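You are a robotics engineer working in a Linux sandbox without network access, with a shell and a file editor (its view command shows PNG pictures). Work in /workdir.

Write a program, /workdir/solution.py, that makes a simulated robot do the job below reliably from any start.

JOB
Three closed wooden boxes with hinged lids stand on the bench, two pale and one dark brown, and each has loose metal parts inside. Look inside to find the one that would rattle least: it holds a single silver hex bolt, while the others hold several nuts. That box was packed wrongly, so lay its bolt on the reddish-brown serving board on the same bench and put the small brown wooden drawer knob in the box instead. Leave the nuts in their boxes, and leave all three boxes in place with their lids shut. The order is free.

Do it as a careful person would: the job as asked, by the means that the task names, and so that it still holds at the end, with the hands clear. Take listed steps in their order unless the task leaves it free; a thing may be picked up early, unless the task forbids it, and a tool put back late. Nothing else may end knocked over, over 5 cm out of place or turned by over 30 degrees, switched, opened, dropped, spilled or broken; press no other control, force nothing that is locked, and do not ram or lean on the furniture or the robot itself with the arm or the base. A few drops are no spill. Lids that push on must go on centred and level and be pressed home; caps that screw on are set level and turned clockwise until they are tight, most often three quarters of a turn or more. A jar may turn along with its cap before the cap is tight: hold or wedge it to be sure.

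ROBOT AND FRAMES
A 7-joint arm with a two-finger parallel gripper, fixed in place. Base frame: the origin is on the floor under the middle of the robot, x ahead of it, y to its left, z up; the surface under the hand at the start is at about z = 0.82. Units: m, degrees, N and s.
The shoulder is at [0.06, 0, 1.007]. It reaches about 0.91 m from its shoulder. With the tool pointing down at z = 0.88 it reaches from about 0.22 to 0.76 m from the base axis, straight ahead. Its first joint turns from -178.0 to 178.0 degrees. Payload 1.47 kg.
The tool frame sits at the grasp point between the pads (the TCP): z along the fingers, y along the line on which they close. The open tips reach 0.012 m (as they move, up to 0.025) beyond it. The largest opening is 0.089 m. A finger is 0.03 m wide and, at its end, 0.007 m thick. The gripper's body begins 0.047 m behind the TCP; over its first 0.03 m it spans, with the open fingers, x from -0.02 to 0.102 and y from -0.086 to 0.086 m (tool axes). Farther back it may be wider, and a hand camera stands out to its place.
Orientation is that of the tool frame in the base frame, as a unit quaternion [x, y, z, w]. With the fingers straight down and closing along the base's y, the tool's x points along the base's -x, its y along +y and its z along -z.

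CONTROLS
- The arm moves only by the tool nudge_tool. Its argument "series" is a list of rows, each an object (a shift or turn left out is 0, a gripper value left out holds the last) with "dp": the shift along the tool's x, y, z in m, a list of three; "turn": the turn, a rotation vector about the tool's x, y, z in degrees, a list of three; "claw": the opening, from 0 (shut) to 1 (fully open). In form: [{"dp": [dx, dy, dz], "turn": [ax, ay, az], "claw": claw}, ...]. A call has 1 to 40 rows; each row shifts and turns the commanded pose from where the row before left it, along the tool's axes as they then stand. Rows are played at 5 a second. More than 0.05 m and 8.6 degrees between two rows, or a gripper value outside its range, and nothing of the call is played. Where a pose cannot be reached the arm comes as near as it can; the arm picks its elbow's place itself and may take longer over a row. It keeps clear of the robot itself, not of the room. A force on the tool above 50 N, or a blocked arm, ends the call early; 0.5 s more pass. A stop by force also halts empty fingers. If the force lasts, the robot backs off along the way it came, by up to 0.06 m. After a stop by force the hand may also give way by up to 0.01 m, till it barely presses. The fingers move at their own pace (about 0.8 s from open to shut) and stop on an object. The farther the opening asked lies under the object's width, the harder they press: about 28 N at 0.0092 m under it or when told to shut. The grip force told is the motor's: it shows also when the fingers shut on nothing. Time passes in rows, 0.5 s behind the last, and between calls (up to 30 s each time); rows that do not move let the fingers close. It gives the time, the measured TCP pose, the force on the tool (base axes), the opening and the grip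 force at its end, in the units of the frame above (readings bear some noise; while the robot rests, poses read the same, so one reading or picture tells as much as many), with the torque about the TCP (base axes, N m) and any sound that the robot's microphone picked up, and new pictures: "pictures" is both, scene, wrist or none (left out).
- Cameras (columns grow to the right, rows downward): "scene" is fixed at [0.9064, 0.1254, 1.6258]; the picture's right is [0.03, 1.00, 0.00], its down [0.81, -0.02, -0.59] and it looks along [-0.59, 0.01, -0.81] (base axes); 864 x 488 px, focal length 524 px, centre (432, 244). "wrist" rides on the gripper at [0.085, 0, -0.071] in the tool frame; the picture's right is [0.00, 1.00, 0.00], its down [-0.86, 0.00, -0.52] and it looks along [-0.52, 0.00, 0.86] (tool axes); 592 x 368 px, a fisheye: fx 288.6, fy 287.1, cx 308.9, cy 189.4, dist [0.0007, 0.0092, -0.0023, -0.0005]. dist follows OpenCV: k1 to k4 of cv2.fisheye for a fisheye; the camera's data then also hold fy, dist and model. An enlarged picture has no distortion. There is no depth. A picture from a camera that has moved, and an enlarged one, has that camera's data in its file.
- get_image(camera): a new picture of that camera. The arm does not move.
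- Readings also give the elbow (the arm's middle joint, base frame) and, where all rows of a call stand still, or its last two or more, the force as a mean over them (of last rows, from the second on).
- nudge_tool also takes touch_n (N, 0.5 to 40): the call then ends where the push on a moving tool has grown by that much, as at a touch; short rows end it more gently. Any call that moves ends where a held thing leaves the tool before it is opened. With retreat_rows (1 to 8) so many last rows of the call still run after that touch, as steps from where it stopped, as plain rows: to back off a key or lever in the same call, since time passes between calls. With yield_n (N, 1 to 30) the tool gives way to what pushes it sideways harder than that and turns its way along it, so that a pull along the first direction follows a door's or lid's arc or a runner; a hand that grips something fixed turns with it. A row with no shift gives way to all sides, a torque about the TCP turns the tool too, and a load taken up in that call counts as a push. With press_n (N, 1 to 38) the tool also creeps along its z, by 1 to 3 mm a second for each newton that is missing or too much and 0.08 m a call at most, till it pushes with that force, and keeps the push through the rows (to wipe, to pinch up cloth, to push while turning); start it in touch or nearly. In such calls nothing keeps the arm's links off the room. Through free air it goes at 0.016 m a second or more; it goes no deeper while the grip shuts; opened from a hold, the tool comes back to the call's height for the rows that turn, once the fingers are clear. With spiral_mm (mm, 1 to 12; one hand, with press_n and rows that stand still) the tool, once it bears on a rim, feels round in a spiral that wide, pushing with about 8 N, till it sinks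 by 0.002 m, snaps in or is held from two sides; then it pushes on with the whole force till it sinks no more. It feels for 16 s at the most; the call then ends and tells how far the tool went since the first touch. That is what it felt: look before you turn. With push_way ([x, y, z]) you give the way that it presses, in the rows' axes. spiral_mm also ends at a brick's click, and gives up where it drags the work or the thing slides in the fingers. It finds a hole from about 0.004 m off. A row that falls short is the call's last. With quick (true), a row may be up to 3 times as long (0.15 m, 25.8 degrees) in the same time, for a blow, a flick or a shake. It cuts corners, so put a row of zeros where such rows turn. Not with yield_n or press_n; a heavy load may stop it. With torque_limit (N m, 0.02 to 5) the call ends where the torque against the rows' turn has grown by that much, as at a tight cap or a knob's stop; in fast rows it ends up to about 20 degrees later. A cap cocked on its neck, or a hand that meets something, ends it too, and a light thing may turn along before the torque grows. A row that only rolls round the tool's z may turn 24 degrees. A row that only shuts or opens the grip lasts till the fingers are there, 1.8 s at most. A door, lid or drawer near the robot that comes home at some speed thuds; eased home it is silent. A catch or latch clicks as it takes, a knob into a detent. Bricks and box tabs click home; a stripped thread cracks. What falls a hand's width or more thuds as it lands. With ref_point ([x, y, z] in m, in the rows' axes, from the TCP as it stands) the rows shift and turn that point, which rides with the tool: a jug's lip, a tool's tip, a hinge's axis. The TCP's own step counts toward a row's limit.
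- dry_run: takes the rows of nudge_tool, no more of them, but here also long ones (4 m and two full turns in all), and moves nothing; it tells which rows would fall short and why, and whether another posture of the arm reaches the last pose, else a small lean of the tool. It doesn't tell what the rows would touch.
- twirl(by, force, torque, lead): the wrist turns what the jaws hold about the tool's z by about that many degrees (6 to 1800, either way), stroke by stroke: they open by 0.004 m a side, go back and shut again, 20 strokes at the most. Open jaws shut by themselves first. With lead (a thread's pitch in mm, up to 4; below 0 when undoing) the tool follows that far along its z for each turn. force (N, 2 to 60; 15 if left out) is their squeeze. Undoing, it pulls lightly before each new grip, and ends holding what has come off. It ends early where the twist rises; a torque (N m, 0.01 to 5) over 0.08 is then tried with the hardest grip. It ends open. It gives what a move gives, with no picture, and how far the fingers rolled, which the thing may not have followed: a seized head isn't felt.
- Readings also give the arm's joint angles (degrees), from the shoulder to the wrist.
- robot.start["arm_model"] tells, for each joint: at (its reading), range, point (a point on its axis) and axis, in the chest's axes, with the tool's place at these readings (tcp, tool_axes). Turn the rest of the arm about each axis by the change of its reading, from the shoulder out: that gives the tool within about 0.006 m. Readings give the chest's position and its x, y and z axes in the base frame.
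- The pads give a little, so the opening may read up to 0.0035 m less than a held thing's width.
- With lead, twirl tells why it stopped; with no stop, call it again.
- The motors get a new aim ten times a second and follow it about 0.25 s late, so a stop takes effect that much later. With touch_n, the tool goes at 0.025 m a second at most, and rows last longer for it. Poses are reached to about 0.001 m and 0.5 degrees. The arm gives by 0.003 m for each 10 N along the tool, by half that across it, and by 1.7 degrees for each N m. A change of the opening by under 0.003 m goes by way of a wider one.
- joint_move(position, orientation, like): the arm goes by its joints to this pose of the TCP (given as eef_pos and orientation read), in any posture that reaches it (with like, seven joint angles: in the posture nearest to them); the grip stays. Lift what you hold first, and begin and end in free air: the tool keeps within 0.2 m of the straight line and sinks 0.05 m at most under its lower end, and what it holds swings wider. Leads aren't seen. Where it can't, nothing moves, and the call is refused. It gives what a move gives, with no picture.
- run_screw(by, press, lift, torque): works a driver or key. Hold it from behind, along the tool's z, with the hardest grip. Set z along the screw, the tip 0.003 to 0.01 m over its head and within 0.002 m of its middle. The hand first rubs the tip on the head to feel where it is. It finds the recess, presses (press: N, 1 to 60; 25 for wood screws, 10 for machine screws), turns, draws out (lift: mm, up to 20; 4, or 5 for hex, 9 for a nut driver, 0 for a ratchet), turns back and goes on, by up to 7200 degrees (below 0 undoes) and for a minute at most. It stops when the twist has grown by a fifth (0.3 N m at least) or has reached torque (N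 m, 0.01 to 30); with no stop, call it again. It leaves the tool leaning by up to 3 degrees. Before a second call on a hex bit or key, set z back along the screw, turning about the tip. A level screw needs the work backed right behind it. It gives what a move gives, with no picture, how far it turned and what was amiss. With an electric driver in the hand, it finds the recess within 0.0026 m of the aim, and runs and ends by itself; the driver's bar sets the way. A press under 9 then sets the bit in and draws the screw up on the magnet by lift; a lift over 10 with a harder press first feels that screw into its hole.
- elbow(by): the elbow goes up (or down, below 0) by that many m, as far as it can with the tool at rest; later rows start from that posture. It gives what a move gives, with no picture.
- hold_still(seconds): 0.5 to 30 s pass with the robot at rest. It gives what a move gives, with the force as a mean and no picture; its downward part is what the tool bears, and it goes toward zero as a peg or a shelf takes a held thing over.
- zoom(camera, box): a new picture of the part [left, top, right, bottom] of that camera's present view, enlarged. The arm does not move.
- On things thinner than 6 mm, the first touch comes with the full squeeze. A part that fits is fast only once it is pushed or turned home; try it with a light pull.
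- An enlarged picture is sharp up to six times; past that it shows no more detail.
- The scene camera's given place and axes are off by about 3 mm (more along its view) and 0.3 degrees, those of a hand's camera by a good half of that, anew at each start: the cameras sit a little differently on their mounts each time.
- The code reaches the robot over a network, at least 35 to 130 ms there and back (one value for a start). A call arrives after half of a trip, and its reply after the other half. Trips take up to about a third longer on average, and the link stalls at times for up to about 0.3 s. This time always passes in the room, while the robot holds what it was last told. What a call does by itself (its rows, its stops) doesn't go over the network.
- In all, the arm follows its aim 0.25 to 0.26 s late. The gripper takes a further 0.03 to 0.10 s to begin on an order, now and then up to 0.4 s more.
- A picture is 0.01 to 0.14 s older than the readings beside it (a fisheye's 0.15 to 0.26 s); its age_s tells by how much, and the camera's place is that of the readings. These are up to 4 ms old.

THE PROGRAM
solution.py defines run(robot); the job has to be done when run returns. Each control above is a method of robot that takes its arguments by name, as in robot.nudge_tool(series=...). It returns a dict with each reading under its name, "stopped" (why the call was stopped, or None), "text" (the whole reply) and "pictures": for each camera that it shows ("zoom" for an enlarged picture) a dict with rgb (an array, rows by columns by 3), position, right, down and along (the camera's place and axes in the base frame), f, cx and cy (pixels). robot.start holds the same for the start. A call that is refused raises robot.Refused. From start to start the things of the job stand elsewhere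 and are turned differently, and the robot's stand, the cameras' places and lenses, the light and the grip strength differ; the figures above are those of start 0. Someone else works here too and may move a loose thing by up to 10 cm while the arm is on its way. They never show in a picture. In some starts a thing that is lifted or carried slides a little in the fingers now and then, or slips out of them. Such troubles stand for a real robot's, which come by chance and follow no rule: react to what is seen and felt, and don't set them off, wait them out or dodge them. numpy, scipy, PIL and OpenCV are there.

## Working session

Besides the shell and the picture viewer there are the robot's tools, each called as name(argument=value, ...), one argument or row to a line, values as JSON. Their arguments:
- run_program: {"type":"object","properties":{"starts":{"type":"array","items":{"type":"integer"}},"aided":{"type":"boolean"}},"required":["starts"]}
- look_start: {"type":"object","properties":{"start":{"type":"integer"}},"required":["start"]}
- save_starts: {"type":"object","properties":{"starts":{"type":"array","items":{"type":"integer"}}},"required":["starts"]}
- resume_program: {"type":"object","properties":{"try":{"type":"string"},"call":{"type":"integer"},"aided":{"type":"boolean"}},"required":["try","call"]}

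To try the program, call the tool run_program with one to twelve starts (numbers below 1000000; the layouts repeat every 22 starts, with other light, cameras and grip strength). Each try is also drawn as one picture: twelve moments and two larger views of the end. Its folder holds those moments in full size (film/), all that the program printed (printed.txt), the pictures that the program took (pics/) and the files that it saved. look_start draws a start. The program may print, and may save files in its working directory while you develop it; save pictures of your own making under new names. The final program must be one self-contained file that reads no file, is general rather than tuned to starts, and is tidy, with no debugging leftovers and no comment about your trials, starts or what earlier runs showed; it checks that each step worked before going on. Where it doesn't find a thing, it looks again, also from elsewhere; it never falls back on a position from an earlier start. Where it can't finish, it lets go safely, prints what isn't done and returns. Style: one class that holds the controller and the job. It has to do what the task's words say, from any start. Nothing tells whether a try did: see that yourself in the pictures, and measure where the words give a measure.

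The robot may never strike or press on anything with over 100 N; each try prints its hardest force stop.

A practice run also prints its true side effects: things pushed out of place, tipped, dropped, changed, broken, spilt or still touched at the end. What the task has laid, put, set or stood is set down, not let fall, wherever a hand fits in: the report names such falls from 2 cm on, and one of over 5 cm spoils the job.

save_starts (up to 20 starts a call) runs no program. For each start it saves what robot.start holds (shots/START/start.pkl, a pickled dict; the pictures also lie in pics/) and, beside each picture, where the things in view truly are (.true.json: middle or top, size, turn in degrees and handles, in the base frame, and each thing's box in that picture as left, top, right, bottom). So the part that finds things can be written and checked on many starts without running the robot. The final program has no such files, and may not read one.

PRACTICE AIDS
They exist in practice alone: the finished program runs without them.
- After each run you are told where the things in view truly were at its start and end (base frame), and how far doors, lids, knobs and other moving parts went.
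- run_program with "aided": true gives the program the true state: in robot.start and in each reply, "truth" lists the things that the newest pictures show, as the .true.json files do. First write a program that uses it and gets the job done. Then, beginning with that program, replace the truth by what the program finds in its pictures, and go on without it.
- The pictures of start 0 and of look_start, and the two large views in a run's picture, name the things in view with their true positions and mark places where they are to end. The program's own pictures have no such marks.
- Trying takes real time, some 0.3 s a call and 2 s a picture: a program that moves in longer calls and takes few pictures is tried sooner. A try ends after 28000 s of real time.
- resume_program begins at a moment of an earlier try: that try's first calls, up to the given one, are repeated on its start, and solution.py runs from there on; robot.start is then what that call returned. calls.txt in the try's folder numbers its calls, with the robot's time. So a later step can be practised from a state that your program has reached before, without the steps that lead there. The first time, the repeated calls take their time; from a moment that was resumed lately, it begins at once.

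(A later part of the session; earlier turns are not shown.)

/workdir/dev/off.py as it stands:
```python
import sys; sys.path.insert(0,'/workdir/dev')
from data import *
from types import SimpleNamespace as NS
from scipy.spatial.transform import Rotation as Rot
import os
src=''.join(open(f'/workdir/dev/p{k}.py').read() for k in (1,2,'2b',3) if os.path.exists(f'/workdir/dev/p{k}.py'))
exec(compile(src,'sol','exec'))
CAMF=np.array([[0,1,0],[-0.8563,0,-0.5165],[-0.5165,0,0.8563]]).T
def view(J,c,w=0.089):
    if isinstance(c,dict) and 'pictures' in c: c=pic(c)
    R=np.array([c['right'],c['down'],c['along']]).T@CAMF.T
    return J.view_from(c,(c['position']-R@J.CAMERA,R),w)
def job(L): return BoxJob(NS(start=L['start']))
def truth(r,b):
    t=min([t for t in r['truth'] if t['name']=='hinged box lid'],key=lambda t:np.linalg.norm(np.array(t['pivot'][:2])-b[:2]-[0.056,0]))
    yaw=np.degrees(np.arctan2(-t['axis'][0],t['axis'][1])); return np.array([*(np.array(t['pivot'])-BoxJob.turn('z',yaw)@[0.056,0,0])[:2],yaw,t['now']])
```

```bash
cd /workdir && cat dev/p2.py
```

```text
    # ---------------------------------------------------------------- pictures

    def view_from(self, picture, pose=None, width=None):
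        """A picture with its colour tones, and a mask of the pixels that show the room and not the hand."""
        view = Item(**picture)
        view.fisheye = picture.get("model") == "fisheye"
        view.fy = picture.get("fy", picture["f"])
        view.frame = np.array([picture["right"], picture["down"], picture["along"]], float).T
        view.image = cv2.GaussianBlur(picture["rgb"].astype(np.float32), (0, 0), 0.7) + 6
        free = np.ones(view.image.shape[:2], np.uint8)
        if view.fisheye:
            rows, columns = np.indices(free.shape)
            free[np.hypot(columns - view.cx, rows - view.cy) > 1.07 * view.f] = 0
        if pose is not None:
            for cloud in self.hand_parts(width)[:11] + ([] if self.held is None else [self.held.grip.load]):
                points = pose[0] + cloud @ pose[1].T
                points = points[(points - view.position) @ view.along > 0.01]
                if len(points) > 2:
                    hull = cv2.convexHull(np.clip(self.project(view, points), -4000, 4000).astype(np.int32))
                    cv2.fillConvexPoly(free, hull, 0)
        view.free = ndimage.minimum_filter(free, int(view.f / 22) | 1, mode="nearest")
        view.free[[0, 1, -2, -1]] = view.free[:, [0, 1, -2, -1]] = 0
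        return view

    def snap(self):
        return self.view_from(self.robot.get_image(camera="wrist")["pictures"]["wrist"], self.pose, self.width)

    def enlarge(self, view, point, radius):
        """A new, enlarged picture of the place round a point of the present view."""
        size = np.array(view.free.shape[::-1])
        middle = self.project(view, point)
        half = 1.1 * radius * view.f / np.linalg.norm(point - view.position)
        box = np.clip(np.r_[middle - half, middle + half], 0, np.r_[size, size]).astype(int)
        if (box[2:] - box[:2]).min() < 24:
            return view
        reply = self.robot.zoom(camera="wrist", box=box.tolist())
        return self.view_from(reply["pictures"]["zoom"], self.pose, self.width)

    def eye(self, view, mount=None):
        """The hand camera's place and axes, corrected for how it sits on its mount."""
        mount = self.mount if mount is None else mount
        return view.position + view.frame @ mount[:3], view.frame @ Rotation.from_rotvec(mount[3:]).as_matrix()

    def project(self, view, points, mount=None):
        position, frame = self.eye(view, mount)
        x, y, z = np.moveaxis((points - position.astype(points.dtype)) @ frame.astype(points.dtype), -1, 0)
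        if view.fisheye:
            radius = np.maximum(np.hypot(x, y), 1e-9)
            angle = np.arctan2(radius, z)
            scale = angle * np.polyval(np.array([*view.dist[::-1], 1], points.dtype), angle ** 2) / radius
        else:
            scale = 1 / np.maximum(z, 1e-4)
        return np.stack([view.cx + view.f * x * scale, view.cy + view.fy * y * scale], -1)

    @staticmethod
    def sample(image, pixels):
        return cv2.remap(image, (pixels - 0.5).astype(np.float32), None, cv2.INTER_LINEAR, borderValue=1)

    def is_free(self, view, pixels):
        return cv2.remap(view.free, (pixels - 0.5).astype(np.float32), None, cv2.INTER_NEAREST) > 0

    @staticmethod
    def hidden(points, eye, solids, grow):
        """Which points lie in or behind the solids, seen from the eye."""
        out = np.zeros(points.shape[:-1], bool)
        for centre, axes, half in solids:
            origin, ray = (points - centre) @ axes, (eye - points) @ axes
            ray = np.where(np.abs(ray) < 1e-9, 1e-9, ray)
            a, b = (-half - grow - origin) / ray, (half + grow - origin) / ray
            out |= np.minimum(np.maximum(a, b).min(-1), 1) > np.maximum(np.minimum(a, b).max(-1), 0)
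        return out

    def plan_view(self, view, height, area, cell, behind=()):
        """The picture as a map of a level plane, with tones counted from the bench's own."""
        xs, ys = (np.arange(a, b, cell) for a, b in area)
        points = np.stack(np.meshgrid(xs, ys, [height], indexing="ij"), -1)[:, :, 0].astype(np.float32)
        pixels = self.project(view, points)
        colour = self.sample(view.image, pixels) + 1e-3
        tone = np.log(colour)
        warm = tone[..., 0] - tone[..., 1] - float(self.bench_tone[0])
        gold = tone[..., 1] - tone[..., 2] - float(self.bench_tone[1])
        seen, eye = self.is_free(view, pixels).astype(np.uint8), self.eye(view)[0]
        for centre, axes, half in behind:
            corners = centre + (self.CORNERS * (half + [0.0015, 0.0015, 0])) @ axes.T
            if corners[:, 2].max() > height:
                depth = eye[2] - np.clip(corners[:, 2:], height, eye[2] - 0.02)
                shadow = eye[:2] + (corners[:, :2] - eye[:2]) * (eye[2] - height) / depth
                cells = np.round((shadow - [xs[0], ys[0]]) / cell)[:, ::-1].astype(np.int32)
                cv2.fillConvexPoly(seen, cv2.convexHull(cells), 0)
        return Item(points=points, colour=colour, warm=warm, gold=gold, light=tone[..., 1], seen=seen > 0, cell=cell)

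    @staticmethod
    def around(point, radius):
        return [(v - radius, v + radius) for v in point[:2]]

    @staticmethod
    def disc(diameter):
        return cv2.getStructuringElement(cv2.MORPH_ELLIPSE, (int(diameter) | 1,) * 2)

    def blobs(self, chart, mask, speck):
        """The patches of a mask that are thicker than `speck`, with their measures."""
        mask = cv2.morphologyEx(mask.astype(np.uint8), cv2.MORPH_OPEN, self.disc(speck / chart.cell))
        labels, _ = ndimage.label(mask)
        edge = ndimage.binary_dilation(~chart.seen, iterations=2, border_value=1)
        found = []
        for label, window in enumerate(ndimage.find_objects(labels), 1):
            patch = ndimage.binary_fill_holes(labels[window] == label)
            xy = chart.points[window][patch][:, :2]
            if len(xy) < 12:
                continue
            middle, sides, angle = cv2.minAreaRect((xy * 1000).astype(np.float32))
            found.append(Item(xy=xy, centre=xy.mean(0), area=len(xy) * chart.cell ** 2, middle=np.array(middle) / 1000,
                              length=max(sides) / 1000 + chart.cell, breadth=min(sides) / 1000 + chart.cell,
                              angle=angle if sides[0] > sides[1] else angle + 90, cut=edge[window][patch].any(),
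                              warm=np.median(chart.warm[window][patch]), light=np.median(chart.light[window][patch])))
        return found

    def bare(self, chart):
        """Where the map shows the bench's own wood."""
        lit = chart.light > np.percentile(chart.light[chart.seen], 85) - 0.55
        return chart.seen & lit & (np.abs(chart.warm) < 0.09) & (np.abs(chart.gold) < 0.15)

    def study_bench(self, view):
        """Learn the camera's colour cast from the wood that fills most of a view from above, then the bench's bounds."""
        chart = self.plan_view(view, self.BENCH, ((0.44, 0.72), (-0.15, 0.5)), 0.004)
        pale = chart.seen & (chart.light > np.median(chart.light[chart.seen]) - 0.1)
        self.bench_tone = self.bench_tone + [np.median(chart.warm[pale]), np.median(chart.gold[pale])]
        chart = self.bench_map = self.plan_view(view, self.BENCH, self.WORK_AREA, 0.004)
        patches = [blob.xy for blob in self.blobs(chart, self.bare(chart), 0.03) if blob.area > 0.02]
        if patches:
            self.bench_area = np.percentile(np.vstack(patches), (0.2, 99.8), axis=0).T

    @staticmethod
    def brass(warm, gold):
        return np.minimum(gold - 2 * warm, 1.2 * gold)

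    # ---------------------------------------------------------------- finding boxes

    def box_edges(self, view, pose, reach):
        """Points on a box's visible edges, and how much of an edge the picture has to either side of each."""
        eye, parts = self.eye(view)[0], self.box_parts(pose)
        local, along, owner = [], [], []
        for index, (centre, axes, half) in enumerate(parts):
            facing = (eye - centre) @ axes
            for k, (si, sj) in itertools.product(range(3), itertools.product((-1, 1), repeat=2)):
                i, j = (k + 1) % 3, (k + 2) % 3
                faces = int(si * facing[i] > half[i]) + int(sj * facing[j] > half[j])
                if faces == 0 or (faces == 2 and index == 2):
                    continue
                line = np.zeros((max(1, int(half[k] / (0.001 if index == 2 else 0.004))), 3))
                line[:, i], line[:, j] = si * half[i], sj * half[j]
                line[:, k] = 0.9 * half[k] * ((np.arange(len(line)) + 0.5) * 2 / len(line) - 1)
                local.append(line)
                along += [axes[:, k]] * len(line)
                owner += [index] * len(line)
        edges = Item(view=view, local=np.vstack(local), owner=np.array(owner))
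        points = self.edge_points(edges, pose)
        pixels = self.project(view, points)
        keep = self.is_free(view, pixels[None])[0] & ~self.hidden(points, eye, parts, -0.0003)
        if keep.sum() < 20:
            return None
        edges.local, edges.owner, edges.pixels = edges.local[keep], edges.owner[keep], pixels[keep]
        tangent = self.project(view, points[keep] + 0.001 * np.array(along)[keep]) - edges.pixels
        normal = np.c_[-tangent[:, 1], tangent[:, 0]] / (np.linalg.norm(tangent, axis=1, keepdims=True) + 1e-9)
        normal *= np.sign(((edges.pixels - self.project(view, parts[2][0])) * normal).sum(1))[:, None]
        scale = view.f / np.linalg.norm(points[keep] - eye, axis=1)
        edges.gauge = normal / scale[:, None]
        edges.offsets = np.arange(-reach, reach + 1e-6, 0.00025)
        spots = edges.pixels[:, None] + (edges.offsets[None] * scale[:, None])[..., None] * normal[:, None]
        inner, outer = (self.sample(view.image, spots + side * 1.2 * normal[:, None]) for side in (-1, 1))
        change = (inner - outer) / ndimage.uniform_filter1d((inner + outer) / 2 + 1, 25, axis=1, mode="nearest")
        warm, gold = change[..., 0] - change[..., 1], change[..., 1] - change[..., 2]
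        tones = [np.log(side + 1e-3) for side in (inner, outer)]
        yellow = [np.clip(self.brass(t[..., 0] - t[..., 1] - self.bench_tone[0],
                                     t[..., 1] - t[..., 2] - self.bench_tone[1]), 0, 0.6) for t in tones]
        edges.strength = np.where(edges.owner[:, None] == 2, 2 * np.maximum(yellow[0] - yellow[1], 0),
                                  np.sqrt(4 * warm ** 2 + 2 * gold ** 2 + change[..., 1] ** 2))
        edges.strength *= self.is_free(view, spots)
        return edges

    def edge_points(self, edges, pose):
        centres, axes, _ = (np.array(column)[edges.owner] for column in zip(*self.box_parts(pose)))
        return centres + np.einsum("nij,nj->ni", axes, edges.local)

    def edge_shift(self, edges, pose, mount=None):
        """How far each edge point moves across its edge when the box is at `pose`."""
        return ((self.project(edges.view, self.edge_points(edges, pose), mount) - edges.pixels) * edges.gauge).sum(1)

    def search_box(self, view, pose):
        """The pose within about a centimetre that puts the most of the box's edges on the picture's."""
        edges = self.box_edges(view, pose, 0.022)
        if edges is None:
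            return pose
        units = np.diag([0.0015, 0.0015, 1.5, 1.0])
        slopes = np.array([self.edge_shift(edges, pose + unit) for unit in units]) / 0.00025
        spans = [range(-7, 8), range(-7, 8), range(-4, 5), range(-5, 6) if pose[3] > 45 else [0]]
        trials = np.array(list(itertools.product(*spans)), np.float32)
        worth = ndimage.gaussian_filter1d(edges.strength / (edges.strength + 0.3), 3, axis=1)
        worth *= np.where(edges.owner == 2, 2, 1)[:, None]
        count = len(edges.offsets)
        totals = [worth[np.arange(len(worth)), np.clip(part @ slopes + count / 2, 0, count - 1).astype(int)].sum(1)
                  for part in np.array_split(trials, 15)]
        return pose + trials[np.argmax(np.concatenate(totals))] @ units

    def match_edges(self, view, pose, reach):
        """Pair each edge point with the strongest edge of the picture within reach."""
        edges = self.box_edges(view, pose, reach)
        if edges is not None:
            best = (edges.strength * (1 - 0.4 * (edges.offsets / reach) ** 2)).argmax(1)
            peak = edges.strength[np.arange(len(best)), best]
            top = np.maximum(edges.strength - 0.8 * peak[:, None], 0) + 1e-9
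            top *= np.abs(edges.offsets - edges.offsets[best, None]) < 0.0016
            edges.found = top @ edges.offsets / top.sum(1)
            edges.weight = np.minimum(peak / 0.2, 1) * (best > 0) * (best < len(edges.offsets) - 1)
        return edges

    def fit_boxes(self, views, poses, reaches=(0.003, 0.002), calibrate=False):
        """Refine box poses on the edges in the views, and the camera's mount with them if asked to."""
        poses = np.array(poses, float)
        units = np.array([0.001, 0.001, 0.5, 0.5])
        mount_units = np.array([0.0017] * 3 + [0.003] * 3)
        for reach in reaches:
            matched = [(k, self.match_edges(view, pose, reach)) for view in views for k, pose in enumerate(poses)]
            for _ in range(3):
                normal, pull = 0.01 * np.eye(6 + poses.size), np.zeros(6 + poses.size)
                normal[:6, :6] += 12 * np.eye(6)
                pull[:6] -= 12 * self.mount / mount_units * calibrate
                for k, edges in matched:
                    if edges is None:
                        continue
                    shift = self.edge_shift(edges, poses[k])
                    jac = np.zeros((len(shift), len(pull)))
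                    for i in range(4 if poses[k, 3] > 45 else 3):
                        jac[:, 6 + 4 * k + i] = self.edge_shift(edges, poses[k] + np.eye(4)[i] * units) - shift
                    for i in range(6 * calibrate):
                        jac[:, i] = self.edge_shift(edges, poses[k], self.mount + np.eye(6)[i] * mount_units) - shift
                    miss = edges.found - shift
                    weight = edges.weight / (1 + (miss / (0.3 * reach)) ** 2) / 0.001 ** 2
                    normal += jac.T @ (weight[:, None] * jac)
                    pull += jac.T @ (weight * miss)
                step = np.linalg.solve(normal, pull)
                self.mount = self.mount + step[:6] * mount_units
                poses += step[6:].reshape(-1, 4) * units
        return poses

    def box_score(self, view, pose):
        """The shares of the wood's edges and of the tab's that the picture bears out."""
        edges = self.match_edges(view, pose, 0.004)
        if edges is None:
            return 0.0, 0.0
        good = edges.weight * (np.abs(edges.found) < 0.0022)
        return [good[part].sum() / max(part.sum(), 15) for part in (edges.owner < 2, edges.owner == 2)]

    def locate_box(self, view, guess):
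        """The pose of a box near the guess and how well it fits, or None."""
        pose = self.fit_boxes([view], [self.search_box(view, np.array(guess, float))])[0]
        wood, tab = self.box_score(view, pose)
        return Item(pose=pose, score=wood + tab) if wood > 0.25 and tab > 0.4 else None

    def detect_boxes(self, views, lid=0.0):
        """Poses of the boxes, lids at about this angle, that show a brass tab in one view and their edges in two."""
        tab = self.box_parts([0, 0, 0, lid])[2][0]
        found = []
        for view in views:
            chart = self.plan_view(view, tab[2], self.WORK_AREA, 0.001)
            for blob in self.blobs(chart, chart.seen & (self.brass(chart.warm, chart.gold) > 0.3), 0.005):
                if not (0.028 < blob.length < 0.054 and blob.breadth < 0.03):
                    continue
                for yaw in (blob.angle % 180 - 90, blob.angle % 180 + 90):
                    fit = self.locate_box(view, [*(blob.middle - (self.turn("z", yaw) @ tab)[:2]), yaw, lid])
                    if fit is not None:
                        fit.score += max((self.box_score(other, self.search_box(other, fit.pose))[0]
                                          for other in views if other is not view), default=0.5)
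                        found.append(fit)
        kept = []
        for fit in sorted(found, key=lambda fit: -fit.score):
            if fit.score > 1.85 and all(np.linalg.norm(fit.pose[:2] - other.pose[:2]) > 0.14 for other in kept):
                kept.append(fit)
        return kept
```

```bash
cd /workdir && sed -n 1,300p dev/p3.py
```

```text
    # ---------------------------------------------------------------- looking about

    def camera_pose(self, eye, axes):
        return eye - axes @ self.CAMERA, axes

    def look_at(self, point, distance, used=None):
        """A picture of a point from as straight above as can be had, but not from a place in `used`."""
        used = [] if used is None else used
        rim = point + 0.02 * self.CORNERS * [1, 1, 0] + 0.02 * self.UP
        options = []
        for slant, yaw in itertools.product((0, 12, -12, 24, 36), range(-180, 180, 30)):
            eye = point - distance * self.hand(yaw, slant)[:, 2]
            pose = self.camera_pose(eye, self.hand(yaw, slant + 6 - self.CAMERA_LEAN))
            if any(np.linalg.norm(eye - other) < 0.25 * distance for other in used):
                continue
            joints = self.inverse(*pose)
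            if joints is not None and self.clearance([pose], self.FULL_OPEN, self.obstacles()) > 0.02 \
                    and self.arm_clearance([pose], self.obstacles()) > 0.015:
                covered = self.hidden(rim, eye, self.all_boxes(), 0.0).mean()
                options.append((5 * abs(slant) + np.abs(joints - self.joints).max() + 400 * covered, pose, eye))
        if not options:
            raise RuntimeError("the camera cannot get over the place")
        _, pose, eye = min(options, key=lambda option: option[0])
        used.append(eye)
        self.travel(pose, None if self.held else self.FULL_OPEN)
        return self.snap()

    def sweep(self, near):
        """Pictures of one part of the bench after the other, beginning near a point."""
        spots = [np.array([x, y, self.BENCH]) for x in (0.46, 0.68) for y in (-0.05, 0.2, 0.45)]
        for spot in sorted(spots, key=lambda spot: np.linalg.norm(spot[:2] - near[:2])):
            try:
                yield self.look_at(spot, 0.36)
            except RuntimeError as error:
                print(f"Passing over a part of the bench: {error}")

    def find_boxes(self):
        """Survey the bench from above, and calibrate the hand camera on the boxes from opposite sides."""
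        lookouts = [(np.array([0.50, 0.22, 1.17]), self.hand(180, -31)), (np.array([0.45, 0.33, 1.14]), self.hand(0)),
                    (np.array([0.48, 0.42, 1.17]), self.hand(180, -38)), (np.array([0.46, 0.16, 1.15]), self.hand(0)),
                    (np.array([0.38, 0.45, 1.15]), self.hand(15))]
        views, found = [], []
        for lookout in lookouts:
            self.state = self.robot.joint_move(
                position=lookout[0].tolist(), orientation=Rotation.from_matrix(lookout[1]).as_quat().tolist(),
                like=self.inverse(*lookout).tolist())
            views.append(self.snap())
            if len(views) == 1:
                self.study_bench(views[0])
            else:
                found = self.detect_boxes(views)[:3]
            if len(found) == 3:
                break
        else:
            raise RuntimeError(f"only {len(found)} of the three boxes were seen")
        found.sort(key=lambda fit: np.linalg.norm(fit.pose[:2]))
        self.boxes = [Item(pose=fit.pose, from_above=True, has_nuts=False) for fit in found]
        self.board = self.detect_board(views[0])
        self.spot(self.knob, views[0], [(self.BENCH, self.bench_area)])
        self.choose_reach(self.boxes[0])
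        position, axes = self.tab_pose(self.boxes[0], 0)
        self.travel((position + [-0.02, 0, 0.15], axes), self.FULL_OPEN)
        poses = self.fit_boxes(views + [self.snap()], [box.pose for box in self.boxes],
                               (0.006, 0.005, 0.004, 0.003, 0.002), calibrate=True)
        for box, pose in zip(self.boxes, poses):
            box.pose = pose

    def find_board(self):
        """Make sure of the board's place with a picture from above, and give that picture."""
        near = self.pose[0] if self.board is None else self.board.at
        for view in itertools.chain([] if self.board is None else [self.look_at(near, 0.30)], self.sweep(near)):
            board, used = self.detect_board(view), []
            while board is not None and not board.whole and len(used) < 3:
                view = self.look_at(board.at, 0.30, used)
                board = self.detect_board(view)
            if board is not None and board.whole:
                self.board = board
                return view
        raise RuntimeError("the reddish board was not found")

    def supports(self, near, radius):
        """The levels that a loose thing may lie on near a point, each with the area to search."""
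        places = [(self.FLOOR if box.pose[3] > 45 else self.LID_TOP, self.around(box.pose, 0.11)) for box in self.boxes]
        if self.board is not None:
            places.append((self.BOARD_TOP, self.around(self.board.at, 0.17)))
        places.append((self.BENCH, self.bench_area + [-0.04, 0.04]))
        limits = self.around(near, radius + 0.035)
        places = [(level, np.c_[np.maximum(area, limits)[:, 0], np.minimum(area, limits)[:, 1]])
                  for level, area in places]
        return [(level, area) for level, area in places if np.diff(area).min() > 0.05]

    def sightings(self, thing, view, places=None):
        """What looks like the thing, the likeliest first: in the places, or wherever the view is steep enough."""
        if places is None:
            places = self.supports(view.position, view.position[2] - self.BENCH)
        fits = (thing.detect(view, level, area) for level, area in places)
        return sorted((fit for fit in fits if fit is not None), key=lambda fit: -fit.score)

    def spot(self, thing, view, places, least=0.0):
        """Look for the bolt or the knob in a picture and note where it is; tell whether it is there."""
        fits = [fit for fit in self.sightings(thing, view, places) if fit.score > least]
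        if fits:
            thing.at, thing.angle = fits[0].at, fits[0].angle
        return bool(fits)

    def confirm(self, thing, view, near, least=0.0):
        """Look for a thing in an enlarged picture of the place near a point."""
        return self.spot(thing, self.enlarge(view, near, 0.06), self.supports(near, 0.025), least)

    def find(self, thing):
        """Find the bolt or the knob where it was last, else anywhere on the bench, and confirm it from close above."""
        near, doubtful = self.pose[0] if thing.at is None else thing.at, []

        def proves_true(fit, least):
            try:
                return self.confirm(thing, self.look_at(fit.at, 0.26), fit.at, least)
            except RuntimeError as error:
                print(f"Passing over something like the {thing.name}: {error}")
                return False

        first = [] if thing.at is None else [self.look_at(near, 0.26)]
        if first and self.confirm(thing, first[0], near, self.SURE):
            return
        inside = (self.look_in(box) for box in self.boxes if box.pose[3] > 45)
        for view in itertools.chain(first, inside, self.sweep(near)):
            for fit in self.sightings(thing, view):
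                if fit.score > self.SURE and proves_true(fit, self.SURE):
                    return
                doubtful.append(fit)
        if not any(proves_true(fit, 0.0) for fit in sorted(doubtful, key=lambda fit: -fit.score)[:4]):
            thing.at = None
            raise RuntimeError(f"the {thing.name} was not found")

    # ---------------------------------------------------------------- lids

    def tab_pose(self, box, angle, sag=0.0):
        """The hand with its pads' corners on the tab: from above, or nearly level for a box farther off."""
        x, y, yaw, _ = box.pose
        axes = self.hand(yaw, 15 + 0.05 * angle) if box.from_above else self.hand(yaw + 180, -55 - 0.15 * angle)
        grip = [x, y, self.BENCH - sag] + self.turn("z", yaw) @ (self.HINGE + self.turn("y", angle) @ self.TAB_GRIP)
        return grip - axes @ self.PAD_CORNER, axes

    def choose_reach(self, box):
        others = self.obstacles(without=box)
        for box.from_above in (True, False):
            arc = [self.tab_pose(box, angle) for angle in range(0, 101, 20)]
            if min(self.arm_clearance(arc, others), self.clearance(arc, 0.055, others)) > 0.004:
                return
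        raise RuntimeError("a lid is out of reach")

    def look_in(self, box):
        """A picture of a box from above, from which its place and its lid's angle are measured anew."""
        for attempt in range(3):
            x, y, yaw, lid = box.pose
            offset, axes = ([-0.065, 0, 0.28], self.hand(yaw)) if box.from_above else (
                [-0.03, 0, 0.31], self.hand(yaw + 180, -45))
            eye = [x, y, self.BENCH] + self.turn("z", yaw) @ (offset + attempt * np.array([-0.03, 0, 0.02]))
            self.travel(self.camera_pose(eye, axes), None if self.held else self.FULL_OPEN)
            view = self.snap()
            if self.measure_box(box, view, (lid, self.LID_OPEN, 0, 88)):
                return view
        raise RuntimeError("a box was not seen where it stood")

    def measure_box(self, box, view, angles):
        """Update a box's pose from a picture, trying its lid at each of the angles; tell whether it was seen."""
        for angle in angles:
            fit = self.locate_box(view, [*box.pose[:3], angle])
            if fit is not None and fit.score > 1.15:
                box.pose = fit.pose
                return True
        for angle in {0.0 if angle < 45 else self.LID_OPEN for angle in angles}:
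            for fit in self.detect_boxes([view], angle):
                if np.linalg.norm(fit.pose[:2] - box.pose[:2]) < 0.12:
                    box.pose = fit.pose
                    return True
        return False

    def pinching(self):
        return abs(self.width - 2 * self.TAB[1][1]) < 0.004 and self.state["grasp_force"] > 1.0

    def swing_lid(self, box, angles, sags):
        """Pinch the tab lightly by its sides, so that it can turn between the pads, and lead it round the hinge."""
        start = self.tab_pose(box, box.pose[3])
        if self.follow([start], step=0.01, touch_n=8.0):
            raise RuntimeError("the fingers met something on their way to a tab")
        self.settle(start)
        for squeeze in (0.0383, 0.0374, 0.0364):
            self.set_opening(squeeze)
            if self.state["grasp_force"] > 2.5:
                break
        if not self.pinching():
            raise RuntimeError("the fingers did not get hold of a tab")
        arc = [self.tab_pose(box, angle, sag) for angle, sag in zip(angles, sags)]
        stopped = self.follow(arc, step=0.012)
        held = self.pinching()
        if stopped and held:
            reached = np.argmin([np.linalg.norm(position - self.pose[0]) for position, _ in arc])
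            self.follow(arc[:reached][::-1] + [start], step=0.008)
        self.set_opening(0.055)
        self.shift(0.01 * self.UP - 0.035 * self.pose[1][:, 2])
        box.pose[3] = angles[-1] if held and not stopped else self.LID_OPEN

    def before_tab(self, box):
        position, axes = self.tab_pose(box, box.pose[3])
        return position - 0.04 * axes[:, 2], axes

    def open_lid(self, box):
        """Open a box, if it is shut, and give a picture of its inside."""
        for _ in range(4):
            if box.pose[3] < 45:
                self.choose_reach(box)
                self.travel(self.before_tab(box), 0.055)
                expected = box.pose
                if self.measure_box(box, self.snap(), [0]):
                    if np.linalg.norm(box.pose[:2] - expected[:2]) > 0.006:
                        continue
                    angles = np.linspace(0, self.LID_OPEN, 26)[1:]
                    self.swing_lid(box, angles, 0.0015 * np.sin(np.radians(angles)) ** 2)
            view = self.look_in(box)
            if box.pose[3] > 45:
                return view
        raise RuntimeError("a lid did not stay open")

    def shut_lid(self, box):
        """Ease a lid shut, and see that it is."""
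        for _ in range(3):
            self.look_in(box)
            if box.pose[3] < 45:
                return
            self.travel(self.before_tab(box), 0.055)
            angles = np.r_[np.arange(box.pose[3] - 4, 9, -4), 7.5, 5.5, 4, np.linspace(3, 0, 11)]
            self.swing_lid(box, angles, 0.001 * np.clip(np.minimum(box.pose[3] - angles, angles) / 20, 0, 1))
            if box.pose[3] < 45 and self.measure_box(box, self.snap(), [0]):
                return
            box.pose[3] = self.LID_OPEN
        raise RuntimeError("a lid did not shut")

    # ---------------------------------------------------------------- picking up and setting down

    def grips(self, thing, lean):
        """The ways to take a thing with this lean of the hand; a way's doubt counts against the room that it leaves."""
        if thing is self.knob:
            kinds = [(turn, self.KNOB_WIDTH, opening, doubt)
                     for opening, doubt in ((0.062, 0), (0.048, 0.003)) for turn in range(0, 180, 30)]
            asides, low_end = [0.0], 0.0
        else:
            kinds = [(turn, self.BOLT_SHANK, 0.028 + 0.0006 * abs(turn), 1e-4 * abs(turn)) for turn in range(-40, 41, 20)]
            kinds += [(90 + turn, self.BOLT_LENGTH, 0.064, 0.001 + 2e-4 * abs(turn)) for turn in (-15, 0, 15)]
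            asides, low_end = np.linspace(-0.01, 0.01, 5), 0.01 * np.clip(lean / 15, -1, 1)
        axes, slope, grips = self.hand(0, lean), np.radians(lean), []
        for (turn, width, opening, doubt), aside, flip in itertools.product(kinds, asides, (0, 180)):
            raised = 0.016 * abs(np.sin(slope)) - aside * np.sin(slope)
            depth = (thing.grip_height - thing.tip_gap - raised) / np.cos(slope)
            foot = [aside, 0, self.tip(width) - depth] - thing.grip_height * axes[2]
            half = [0.015, 0.015] if thing is self.knob else [0.007, 0.025] if width > 0.03 else [0.025, 0.007]
            ends_on_pads = width < self.BOLT_LENGTH or abs(foot[0]) + width / 2 * abs(np.cos(np.radians(turn))) < 0.014
            if depth > 0.001 and ends_on_pads:
                grips.append(Item(yaw=thing.angle + turn + flip, lean=lean, width=width, opening=opening, foot=foot,
                                  load=foot + (self.CORNERS + self.UP) * [*half, thing.grip_height / 2] @ axes,
                                  doubt=doubt + 0.2 * abs(aside - low_end) + 1e-4 * abs(lean)))
        return sorted(grips, key=lambda grip: grip.doubt)

    def grip_pose(self, grip, at, yaw):
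        axes = self.hand(yaw, grip.lean)
        return at - axes @ grip.foot, axes

    def way_in(self, thing, grip, at, yaw, loaded):
        """The better straight way down to a grip, along the fingers or plumb, with the gap that it leaves."""
        position, axes = self.grip_pose(grip, at, yaw)
        way = Item(grip=grip, at=at, yaw=yaw, gap=-1.0, worth=-1.0)
        solids = self.obstacles(without=thing)
        opening, load = (grip.width + 0.012, grip.load) if loaded else (grip.opening, None)
        for back in [-axes[:, 2], self.UP][:2 if grip.lean else 1]:
            line = [(position + distance * back, axes) for distance in np.linspace(0, 0.10, 6)]
            gap = min(self.clearance(line, opening, solids, at[2], load), thing.ample_room)
            if gap > max(way.gap, 0):
                gap = min(gap, self.arm_clearance(line[::5], solids))
            if gap > max(way.gap, 0):
                way.gap, way.back = gap, back
                way.worth = gap - 1e-5 * np.abs(self.inverse(position, axes) - self.joints).max()
        return way

    def best_set_down(self, thing, grip, spots):
        return max((self.way_in(thing, grip, at, yaw, True) for at in spots for yaw in range(-180, 180, 30)),
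                   key=lambda way: way.worth)

    def choose_grip(self, thing, spots, room):
        """The grip that leaves the most room both where the thing lies and where it is to go, or None."""
        best, most, onward = None, -1.0, {}
        grips = [grip for lean in (0, 8, 15, 22, 30, -15, -30) for grip in self.grips(thing, lean)]
        for grip in sorted(grips, key=lambda grip: grip.doubt):
            if most > thing.ample_room - grip.doubt:
                break
            way = self.way_in(thing, grip, thing.at, grip.yaw, False)
            if way.gap < room or way.worth - grip.doubt < most:
                continue
            if grip.lean not in onward:
                onward[grip.lean] = self.best_set_down(thing, grip, spots)
            then = onward[grip.lean]
            turn = np.abs(self.inverse(*self.grip_pose(grip, way.at, way.yaw))[6]
```

```bash
cd /workdir && sed -n 300,580p dev/p3.py; cat dev/t24.py; cat dev/t20.py; cat dev/build.sh; cat dev/env.sh
```

```text
            turn = np.abs(self.inverse(*self.grip_pose(grip, way.at, way.yaw))[6]
                          - self.inverse(*self.grip_pose(then.grip, then.at, then.yaw))[6]) if then.gap > 0 else 0
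            worth = min(way.gap, then.gap + 0.002) + way.worth - way.gap - grip.doubt - 1e-5 * turn
            if then.gap >= room and worth > most:
                best, most = way, worth
        return best

    def lift_off(self, way):
        """The shift along a way in that gets a thing clear of the box or the ground."""
        return (0.078 if way.at[2] == self.FLOOR else 0.03) * way.back / way.back[2]

    def hover(self, thing, spots, room):
        """Bring the open hand over a thing and see that it is still there; give the way down, or None."""
        steady = False
        for _ in range(4):
            way = self.choose_grip(thing, spots, room)
            if way is None:
                return None
            angle, (position, axes) = thing.angle, self.grip_pose(way.grip, way.at, way.yaw)
            self.travel((position + 0.10 * way.back, axes), way.grip.opening)
            if steady:
                return way
            seen = self.confirm(thing, self.snap(), way.at)
            turned = (thing.angle - angle + 90) % 180 - 90
            if seen and np.linalg.norm(thing.at - way.at) < 0.012 and abs(turned) < 8:
                if thing is self.bolt:  # the knob's stem throws a slanting view off
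                    way.at, way.yaw = thing.at, way.yaw + turned
                return way
            self.find(thing)
            steady = np.linalg.norm(thing.at - way.at) < 0.006
        raise RuntimeError(f"the {thing.name} was not where the hand came for it")

    def pick_up(self, thing, spots, room=0.0005):
        """Take up a thing so that it can be set down at one of the spots; False if no grip has room for that."""
        way = self.hover(thing, spots, room)
        if way is None:
            return False
        grip, (position, axes) = way.grip, self.grip_pose(way.grip, way.at, way.yaw)
        stop = position + (0.006 if thing is self.bolt else 0) * way.back
        if self.follow([(position + 0.085 * way.back, axes), (stop, axes)], step=0.01, touch_n=6.0):
            raise RuntimeError(f"the fingers met something on their way to the {thing.name}")
        self.settle((stop, axes))
        if thing is self.bolt and self.feel_down(position[2] - 0.008):
            self.shift((self.tip(grip.width) - self.tip(grip.opening) + thing.tip_gap) * self.UP)
        self.set_opening(0)
        if not (0.005 < self.width < 0.058 if thing is self.bolt else 0.012 < self.width < 0.046):
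            raise RuntimeError(f"the fingers did not get hold of the {thing.name}")
        grip.width = self.width
        self.held, thing.grip = thing, grip
        self.shift(self.lift_off(way), step=0.012)
        self.check_hold()
        return True

    def carry_over(self, spots):
        """Bring the thing in the hand over the spot that has the most room; give the way down to it."""
        way = self.best_set_down(self.held, self.held.grip, spots)
        if way.gap < 0:
            raise RuntimeError(f"there is no room to set the {self.held.name} down")
        position, axes = self.grip_pose(way.grip, way.at, way.yaw)
        self.travel((position + self.lift_off(way), axes))
        return way

    def set_down(self, way):
        """Lower the thing in the hand till it bears on the ground, let go and back off."""
        thing = self.held
        position, axes = self.grip_pose(way.grip, way.at, way.yaw)
        touched = self.follow([(position + 0.010 * self.UP, axes)], step=0.006, touch_n=5.0)
        self.check_hold()
        touched = touched or self.feel_down(position[2] - 0.008)
        self.check_hold()
        if not touched or self.pose[0][2] > position[2] + 0.022:
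            raise RuntimeError(f"the {thing.name} did not come to rest at the height expected")
        self.held, thing.at = None, way.at
        self.set_opening(max(self.width + 0.012, 0.046 if thing is self.knob else 0.024))
        self.shift(0.09 * way.back, step=0.012)

    def free_spots(self, near):
        """Bare places on the bench, well away from the boxes and within easy reach, the nearest first."""
        chart = self.bench_map
        points = chart.points[cv2.erode(self.bare(chart).astype(np.uint8), self.disc(0.06 / chart.cell)) > 0][::23]
        points = points.astype(float) * [1, 1, 0] + self.BENCH * self.UP
        room = np.minimum(self.distance(points, self.all_boxes()) - 0.04, self.distance(points, self.obstacles()))
        worth = np.minimum(room, 0.06) - np.maximum(np.linalg.norm(points[:, :2], axis=1) - 0.68, 0)
        return points[np.argsort(0.05 * np.linalg.norm(points - near, axis=1) - worth)[:3]]

    # ---------------------------------------------------------------- the job

    def find_bolt_box(self):
        """Look into the boxes, the nearest first, and shut again each that holds nuts."""
        for box in self.boxes:
            if not box.has_nuts:
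                view, used, middle = self.open_lid(box), [], np.array([*box.pose[:2], self.FLOOR])
                while True:
                    close, area = self.enlarge(view, middle, 0.08), self.around(box.pose, 0.085)
                    nuts = [b for b in self.detect_metal(close, self.FLOOR, area) if b.area > 0.012 * b.length]
                    if self.spot(self.bolt, close, [(self.FLOOR, area)]) and not nuts:
                        self.bolt_box = box
                        return
                    box.has_nuts = sum(nut.area for nut in nuts) > 0.0004
                    if box.has_nuts or len(used) == 2:
                        break
                    view = self.look_at(middle, 0.28, used)
            if box.pose[3] > 45:
                self.shut_lid(box)
        raise RuntimeError("no box showed a single bolt")

    def bolt_on_board(self):
        return self.lies_flat(self.bolt.at[None], self.BOARD_TOP, 0.028)[0] and self.bolt.at[2] == self.BOARD_TOP

    def board_below(self):
        """Whether the board, red or pink with glare, is still under the hand."""
        chart = self.plan_view(self.snap(), self.BOARD_TOP, self.around(self.board.at, 0.036), 0.002, self.all_boxes())
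        return (self.reddish(chart) | (chart.warm - chart.gold > 0.06))[chart.seen].sum() >= 0.85 * chart.seen.sum()

    def lay_bolt(self):
        """Take the bolt from wherever it is, lay it in the middle of the board and see that it lies there."""
        bolt, view = self.bolt, self.find_board()
        if self.held is None:
            if bolt.at is not None and bolt.at[2] == self.FLOOR:
                view = self.look_in(self.bolt_box)
            if bolt.at is None or not self.confirm(bolt, view, bolt.at):
                self.find(bolt)
            fell, bolt.dropped = bolt.dropped, False
            if self.bolt_on_board() and not fell:
                return
            if not self.take(bolt, [self.board.at]):
                if bolt.at[2] == self.FLOOR:
                    self.drag_bolt()
                raise RuntimeError("there was no room to grip the bolt")
        way = self.carry_over([self.board.at])
        if not self.board_below():
            self.find_board()
            way = self.carry_over([self.board.at])
        self.set_down(way)
        if not self.confirm(bolt, self.find_board(), bolt.at):
            self.find(bolt)
        if not self.bolt_on_board():
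            raise RuntimeError("the bolt does not lie well on the board")

    def drag_bolt(self):
        """Draw the bolt towards the middle of its box with the shut fingertips resting on it."""
        bolt, solids, options = self.bolt, self.obstacles(), []
        pull, along = self.places_in_box()[1] - bolt.at, self.turn("z", bolt.angle)[:, 0]
        for yaw, lean, part, aside in itertools.product(
                range(-180, 180, 30), (0, 12, 24), (-0.015, 0, 0.015), (-0.01, 0, 0.01)):
            axes = self.hand(yaw, lean)
            position = bolt.at + part * along + self.BOLT_SHANK * self.UP - axes @ [aside, 0, self.tip(0)]
            line = [(position - back * axes[:, 2], axes) for back in (0.1, 0.07, 0.04, 0)] + [(position + pull, axes)]
            gap = min(self.clearance(line, 0, solids, self.FLOOR), 0.004)
            if gap > -0.002 and self.arm_clearance(line, solids) > 0.004:
                options.append((gap - 0.1 * abs(part) - 0.2 * abs(aside) - 5e-5 * lean - 1e-5 * abs(yaw), line))
        if not options:
            raise RuntimeError("there is no room to reach the bolt")
        line = max(options, key=lambda option: option[0])[1]
        position, axes = line[-2]
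        self.travel(line[0], 0)
        if not self.follow([(position - 0.008 * axes[:, 2], axes)], step=0.01, touch_n=6.0):
            if self.feel_down(position[2] - 0.004):
                self.shift(pull, step=0.003, press_n=4.0)
        self.shift(-0.09 * axes[:, 2], step=0.012)

    def take(self, thing, spots):
        """Pick a thing up, shutting the open lid first if that is in the way."""
        if thing.at[2] != self.FLOOR and self.bolt_box.pose[3] > 45:
            if self.pick_up(thing, spots, 0.005):
                return True
            self.shut_lid(self.bolt_box)
        return self.pick_up(thing, spots)

    def knob_in_box(self):
        at = self.knob.at
        return at is not None and at[2] == self.FLOOR and np.linalg.norm(at[:2] - self.bolt_box.pose[:2]) < 0.08

    def places_in_box(self):
        x, y, yaw, _ = self.bolt_box.pose
        return [[x, y, self.FLOOR] + self.turn("z", yaw) @ [ahead, 0, 0] for ahead in (-0.002, -0.010)]

    def put_knob_in(self):
        """Set the knob down in the bolt's box and see it there; if it is badly placed for that, move it aside first."""
        knob, box = self.knob, self.bolt_box
        if self.held is not knob or box.pose[3] < 45:
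            self.let_go()
        for _ in range(3):
            if self.held is knob:
                break
            self.open_lid(box)
            self.find(knob)
            fell, knob.dropped = knob.dropped, False
            if self.knob_in_box():
                if not (fell and self.pick_up(knob, self.places_in_box(), 0.004)):
                    return
            elif not self.pick_up(knob, self.places_in_box(), 0.006):
                aside = self.free_spots(knob.at)
                if not self.take(knob, aside):
                    raise RuntimeError("there is no room to grip the knob")
                self.set_down(self.carry_over(aside))
        if self.held is not knob:
            raise RuntimeError("there is no grip that gets the knob into the box")
        self.set_down(self.carry_over(self.places_in_box()))
        if not (self.confirm(knob, self.look_in(box), knob.at) and self.knob_in_box()):
            raise RuntimeError("the knob was not seen in the box")

    def shut_all(self):
        for box in self.boxes:
            if box.pose[3] > 45:
                self.shut_lid(box)

    def review(self):
        """See that the knob is not outside its shut box and the bolt still on the board, and put it right if not."""
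        view = self.look_at(np.array([*self.bolt_box.pose[:2], self.BENCH]), 0.34)
        strayed = any(fit.score > self.SURE for fit in self.sightings(self.knob, view))
        if strayed or self.held is self.knob or not self.knob_in_box():
            self.put_knob_in()
        self.lay_bolt()

    def let_go(self):
        """Set whatever is in the hand down on a free part of the bench."""
        if self.held is not None:
            self.set_down(self.carry_over(self.free_spots(self.pose[0])))

    def let_go_here(self):
        """Lower whatever is still in the hand onto what is under it."""
        if self.held is not None:
            self.feel_down(self.BENCH)
            self.held = None
            self.set_opening(self.width + 0.014)
            self.shift(0.09 * self.UP)

    def back_off(self):
        """Get the hand into free air after something went wrong."""
        if self.held is None and self.width < 0.046:
            self.set_opening(self.width + 0.014)
        width, solids = max(self.width, 0.02), self.obstacles(without=self.knob)
        position, axes = self.pose
        if self.clearance([self.pose], width, solids) < 0.018:
            back = max((-axes[:, 2], self.UP), key=lambda back: self.clearance(
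                [(position + distance * back, axes) for distance in (0.03, 0.06, 0.09)], width, solids))
            self.shift(0.09 * back, step=0.012)
            self.check_hold()

    def withdraw(self):
        self.travel((np.array([0.42, 0.22, 1.14]), self.hand(0)), None if self.held else self.FULL_OPEN)

    @staticmethod
    def succeeds(step):
        try:
            step()
        except Exception as error:
            print(f"Trouble: {error}")
            return False
        return True

    def attempt(self, step, tries):
        """Do a step, and if it fails, do it again from a clear pose; give up with empty fingers."""
        for _ in range(tries):
            if self.succeeds(step):
                return True
            self.succeeds(self.back_off)
        if not self.succeeds(self.let_go):
            self.succeeds(self.let_go_here)
        return False

    def run(self):
        known = self.attempt(self.find_boxes, 2) and self.attempt(self.find_bolt_box, 4)
        done = {"finding the box with the bolt": known,
                "laying the bolt on the board": known and self.attempt(self.lay_bolt, 6),
                "putting the knob in the box": known and self.attempt(self.put_knob_in, 6),
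                "shutting the lids": self.attempt(self.shut_all, 4)}
        if all(done.values()):
            done["confirming the result"] = self.attempt(self.review, 4)
            done["shutting the lids"] = self.attempt(self.shut_all, 2)
        done["getting the hand clear"] = self.attempt(self.withdraw, 2)
        missing = [name for name, worked in done.items() if not worked]
        print("Not done: " + ", ".join(missing) + "." if missing else "The job is done.")


def run(robot):
    BoxJob(robot).run()
import sys; sys.path.insert(0,'/workdir/dev')
from ds import *
import off
D=pickle.load(open('/workdir/dev/ds.pkl','rb'))
K={'017_start11':(0.735,0.067),'017_start21':(0.626,0.047),'017_start59':(0.455,0.085)}
def one(k):
    R=D[k]; tr=open(k+'/trace.txt').read().split('\n'); out=[]
    tb=[float(l.split()[0]) for l in tr if 'detect_board' in l and 'True' in l][-1]
    r=min([r for r in R if 'wrist' in r['path']],key=lambda r:abs(r['t']-tb)); J,v=restore(r); board=J.detect_board(v)
    xy=K.get(k.split('/')[-1]); t0=[float(l.split()[0]) for l in tr if 'carry_over' in l][-1] if xy else 1e9
    for r in R:
        r['board']=board
        if r['t']>t0+120: break
        J,v=restore(r)
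        if np.abs(board.at[:2]-v.position[:2]).max()>1.1*(v.position[2]-0.82)+0.05: continue
        pl=[a for l,a in J.supports(v.position,v.position[2]-0.82) if l==J.BOARD_TOP]
        if not pl: continue
        g=J.plan_view(v,0.86,pl[0],0.001,J.all_boxes())
        if not J.reddish(g).any(): continue
        tones=(2*g.warm,g.gold,0.7*g.light)
        sl=[ndimage.gaussian_filter(t,1,order=(1,0))+1j*ndimage.gaussian_filter(t,1,order=(0,1)) for t in tones]
        res=[]
        for thr in (0.015,0.02,0.03):
            off.THR=thr; sc=J.knob_by_texture(g,sl); m=sc>0.08
            pts,s=g.points[m],sc[m]; s=s*(J.distance(pts*[1,1,0]+[0,0,0.83],board.solids)<0.004)
            res.append((s.max(),pts[s.argmax()][:2]) if len(s) else (0,np.zeros(2)))
        pos=r['t']>t0
        vis=pos and J.plan_view(v,0.86,J.around(xy,0.02),0.002,J.all_boxes()).seen.mean()>0.9 and np.abs(np.array(xy)-v.position[:2]).max()<(v.position[2]-0.82)
        if pos and not vis: continue
        im=np.clip(J.plan_view(v,0.86,J.around(res[1][1],0.04),0.001).colour-6,0,255).astype(np.uint8)[:80,:80]
        out.append(dict(path=r['path'],pos=pos,res=res,xy=xy,im=im,score=res[1][0],at=[0,0,0.836]))
    return out
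if __name__=='__main__':
    from multiprocessing import Pool
    ks=[k for k in D if any(x in k for x in ('017_start11','017_start21','017_start59','013','014','016'))]
    with Pool(2) as P: res=sum(P.map(one,ks,chunksize=1),[])
    pickle.dump([c for c in res if not c['pos']],open('/tmp/neg.pkl','wb'))
    for i in range(3):
        n=np.array([c['res'][i][0] for c in res if not c['pos']]); print('neg',len(n),np.round(np.percentile(n,[50,90,97,99,100]),2))
        print('pos',' '.join(f"{c['res'][i][0]:.2f}/{1000*np.linalg.norm(c['res'][i][1]-c['xy']):.0f}" for c in res if c['pos']))
import sys; sys.path.insert(0,'/workdir/dev')
from ds import *
D=pickle.load(open('/workdir/dev/ds.pkl','rb'))
def one(r):
    J,v=restore(r); out=[]
    if v.fisheye:
        places=None
    else:
        rgb=v.image; h,w=rgb.shape[:2]
        ray=v.frame@np.array([(w/2-v.cx)/v.f,(h/2-v.cy)/v.f,1]); near=v.position+ray*(0.828-v.position[2])/ray[2]
        places=J.supports(near,0.025)
    for f in J.sightings(J.knob,v,places):
        g=J.plan_view(v,f.at[2]+0.024,J.around(f.at,0.04),0.001,J.all_boxes())
        im=np.clip(g.colour-6,0,255); im[~g.seen]=im[~g.seen]*0.6+[0,0,100]
        out.append(dict(path=r['path'],at=f.at,score=f.score,im=im.astype(np.uint8)[:80,:80],r=r))
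    return out
if __name__=='__main__':
    from multiprocessing import Pool
    R=[r for k,d in D.items() for r in d if len(sys.argv)<3 or any(x in k for x in sys.argv[2:])]
    with Pool(2) as P: res=sum(P.map(one,R,chunksize=8),[])
    pickle.dump(res,open(sys.argv[1],'wb')); print(len(res))
cd /workdir; cat dev/p1.py dev/p2.py dev/p2b.py dev/p3.py > solution.py; for f in "$@"; do cat dev/$f.py >> solution.py; done; python -m py_compile solution.py && wc -l solution.py
export OMP_NUM_THREADS=1 OPENBLAS_NUM_THREADS=1 MALLOC_MMAP_THRESHOLD_=1000000000 MALLOC_TRIM_THRESHOLD_=1000000000 MALLOC_TOP_PAD_=100000000
```

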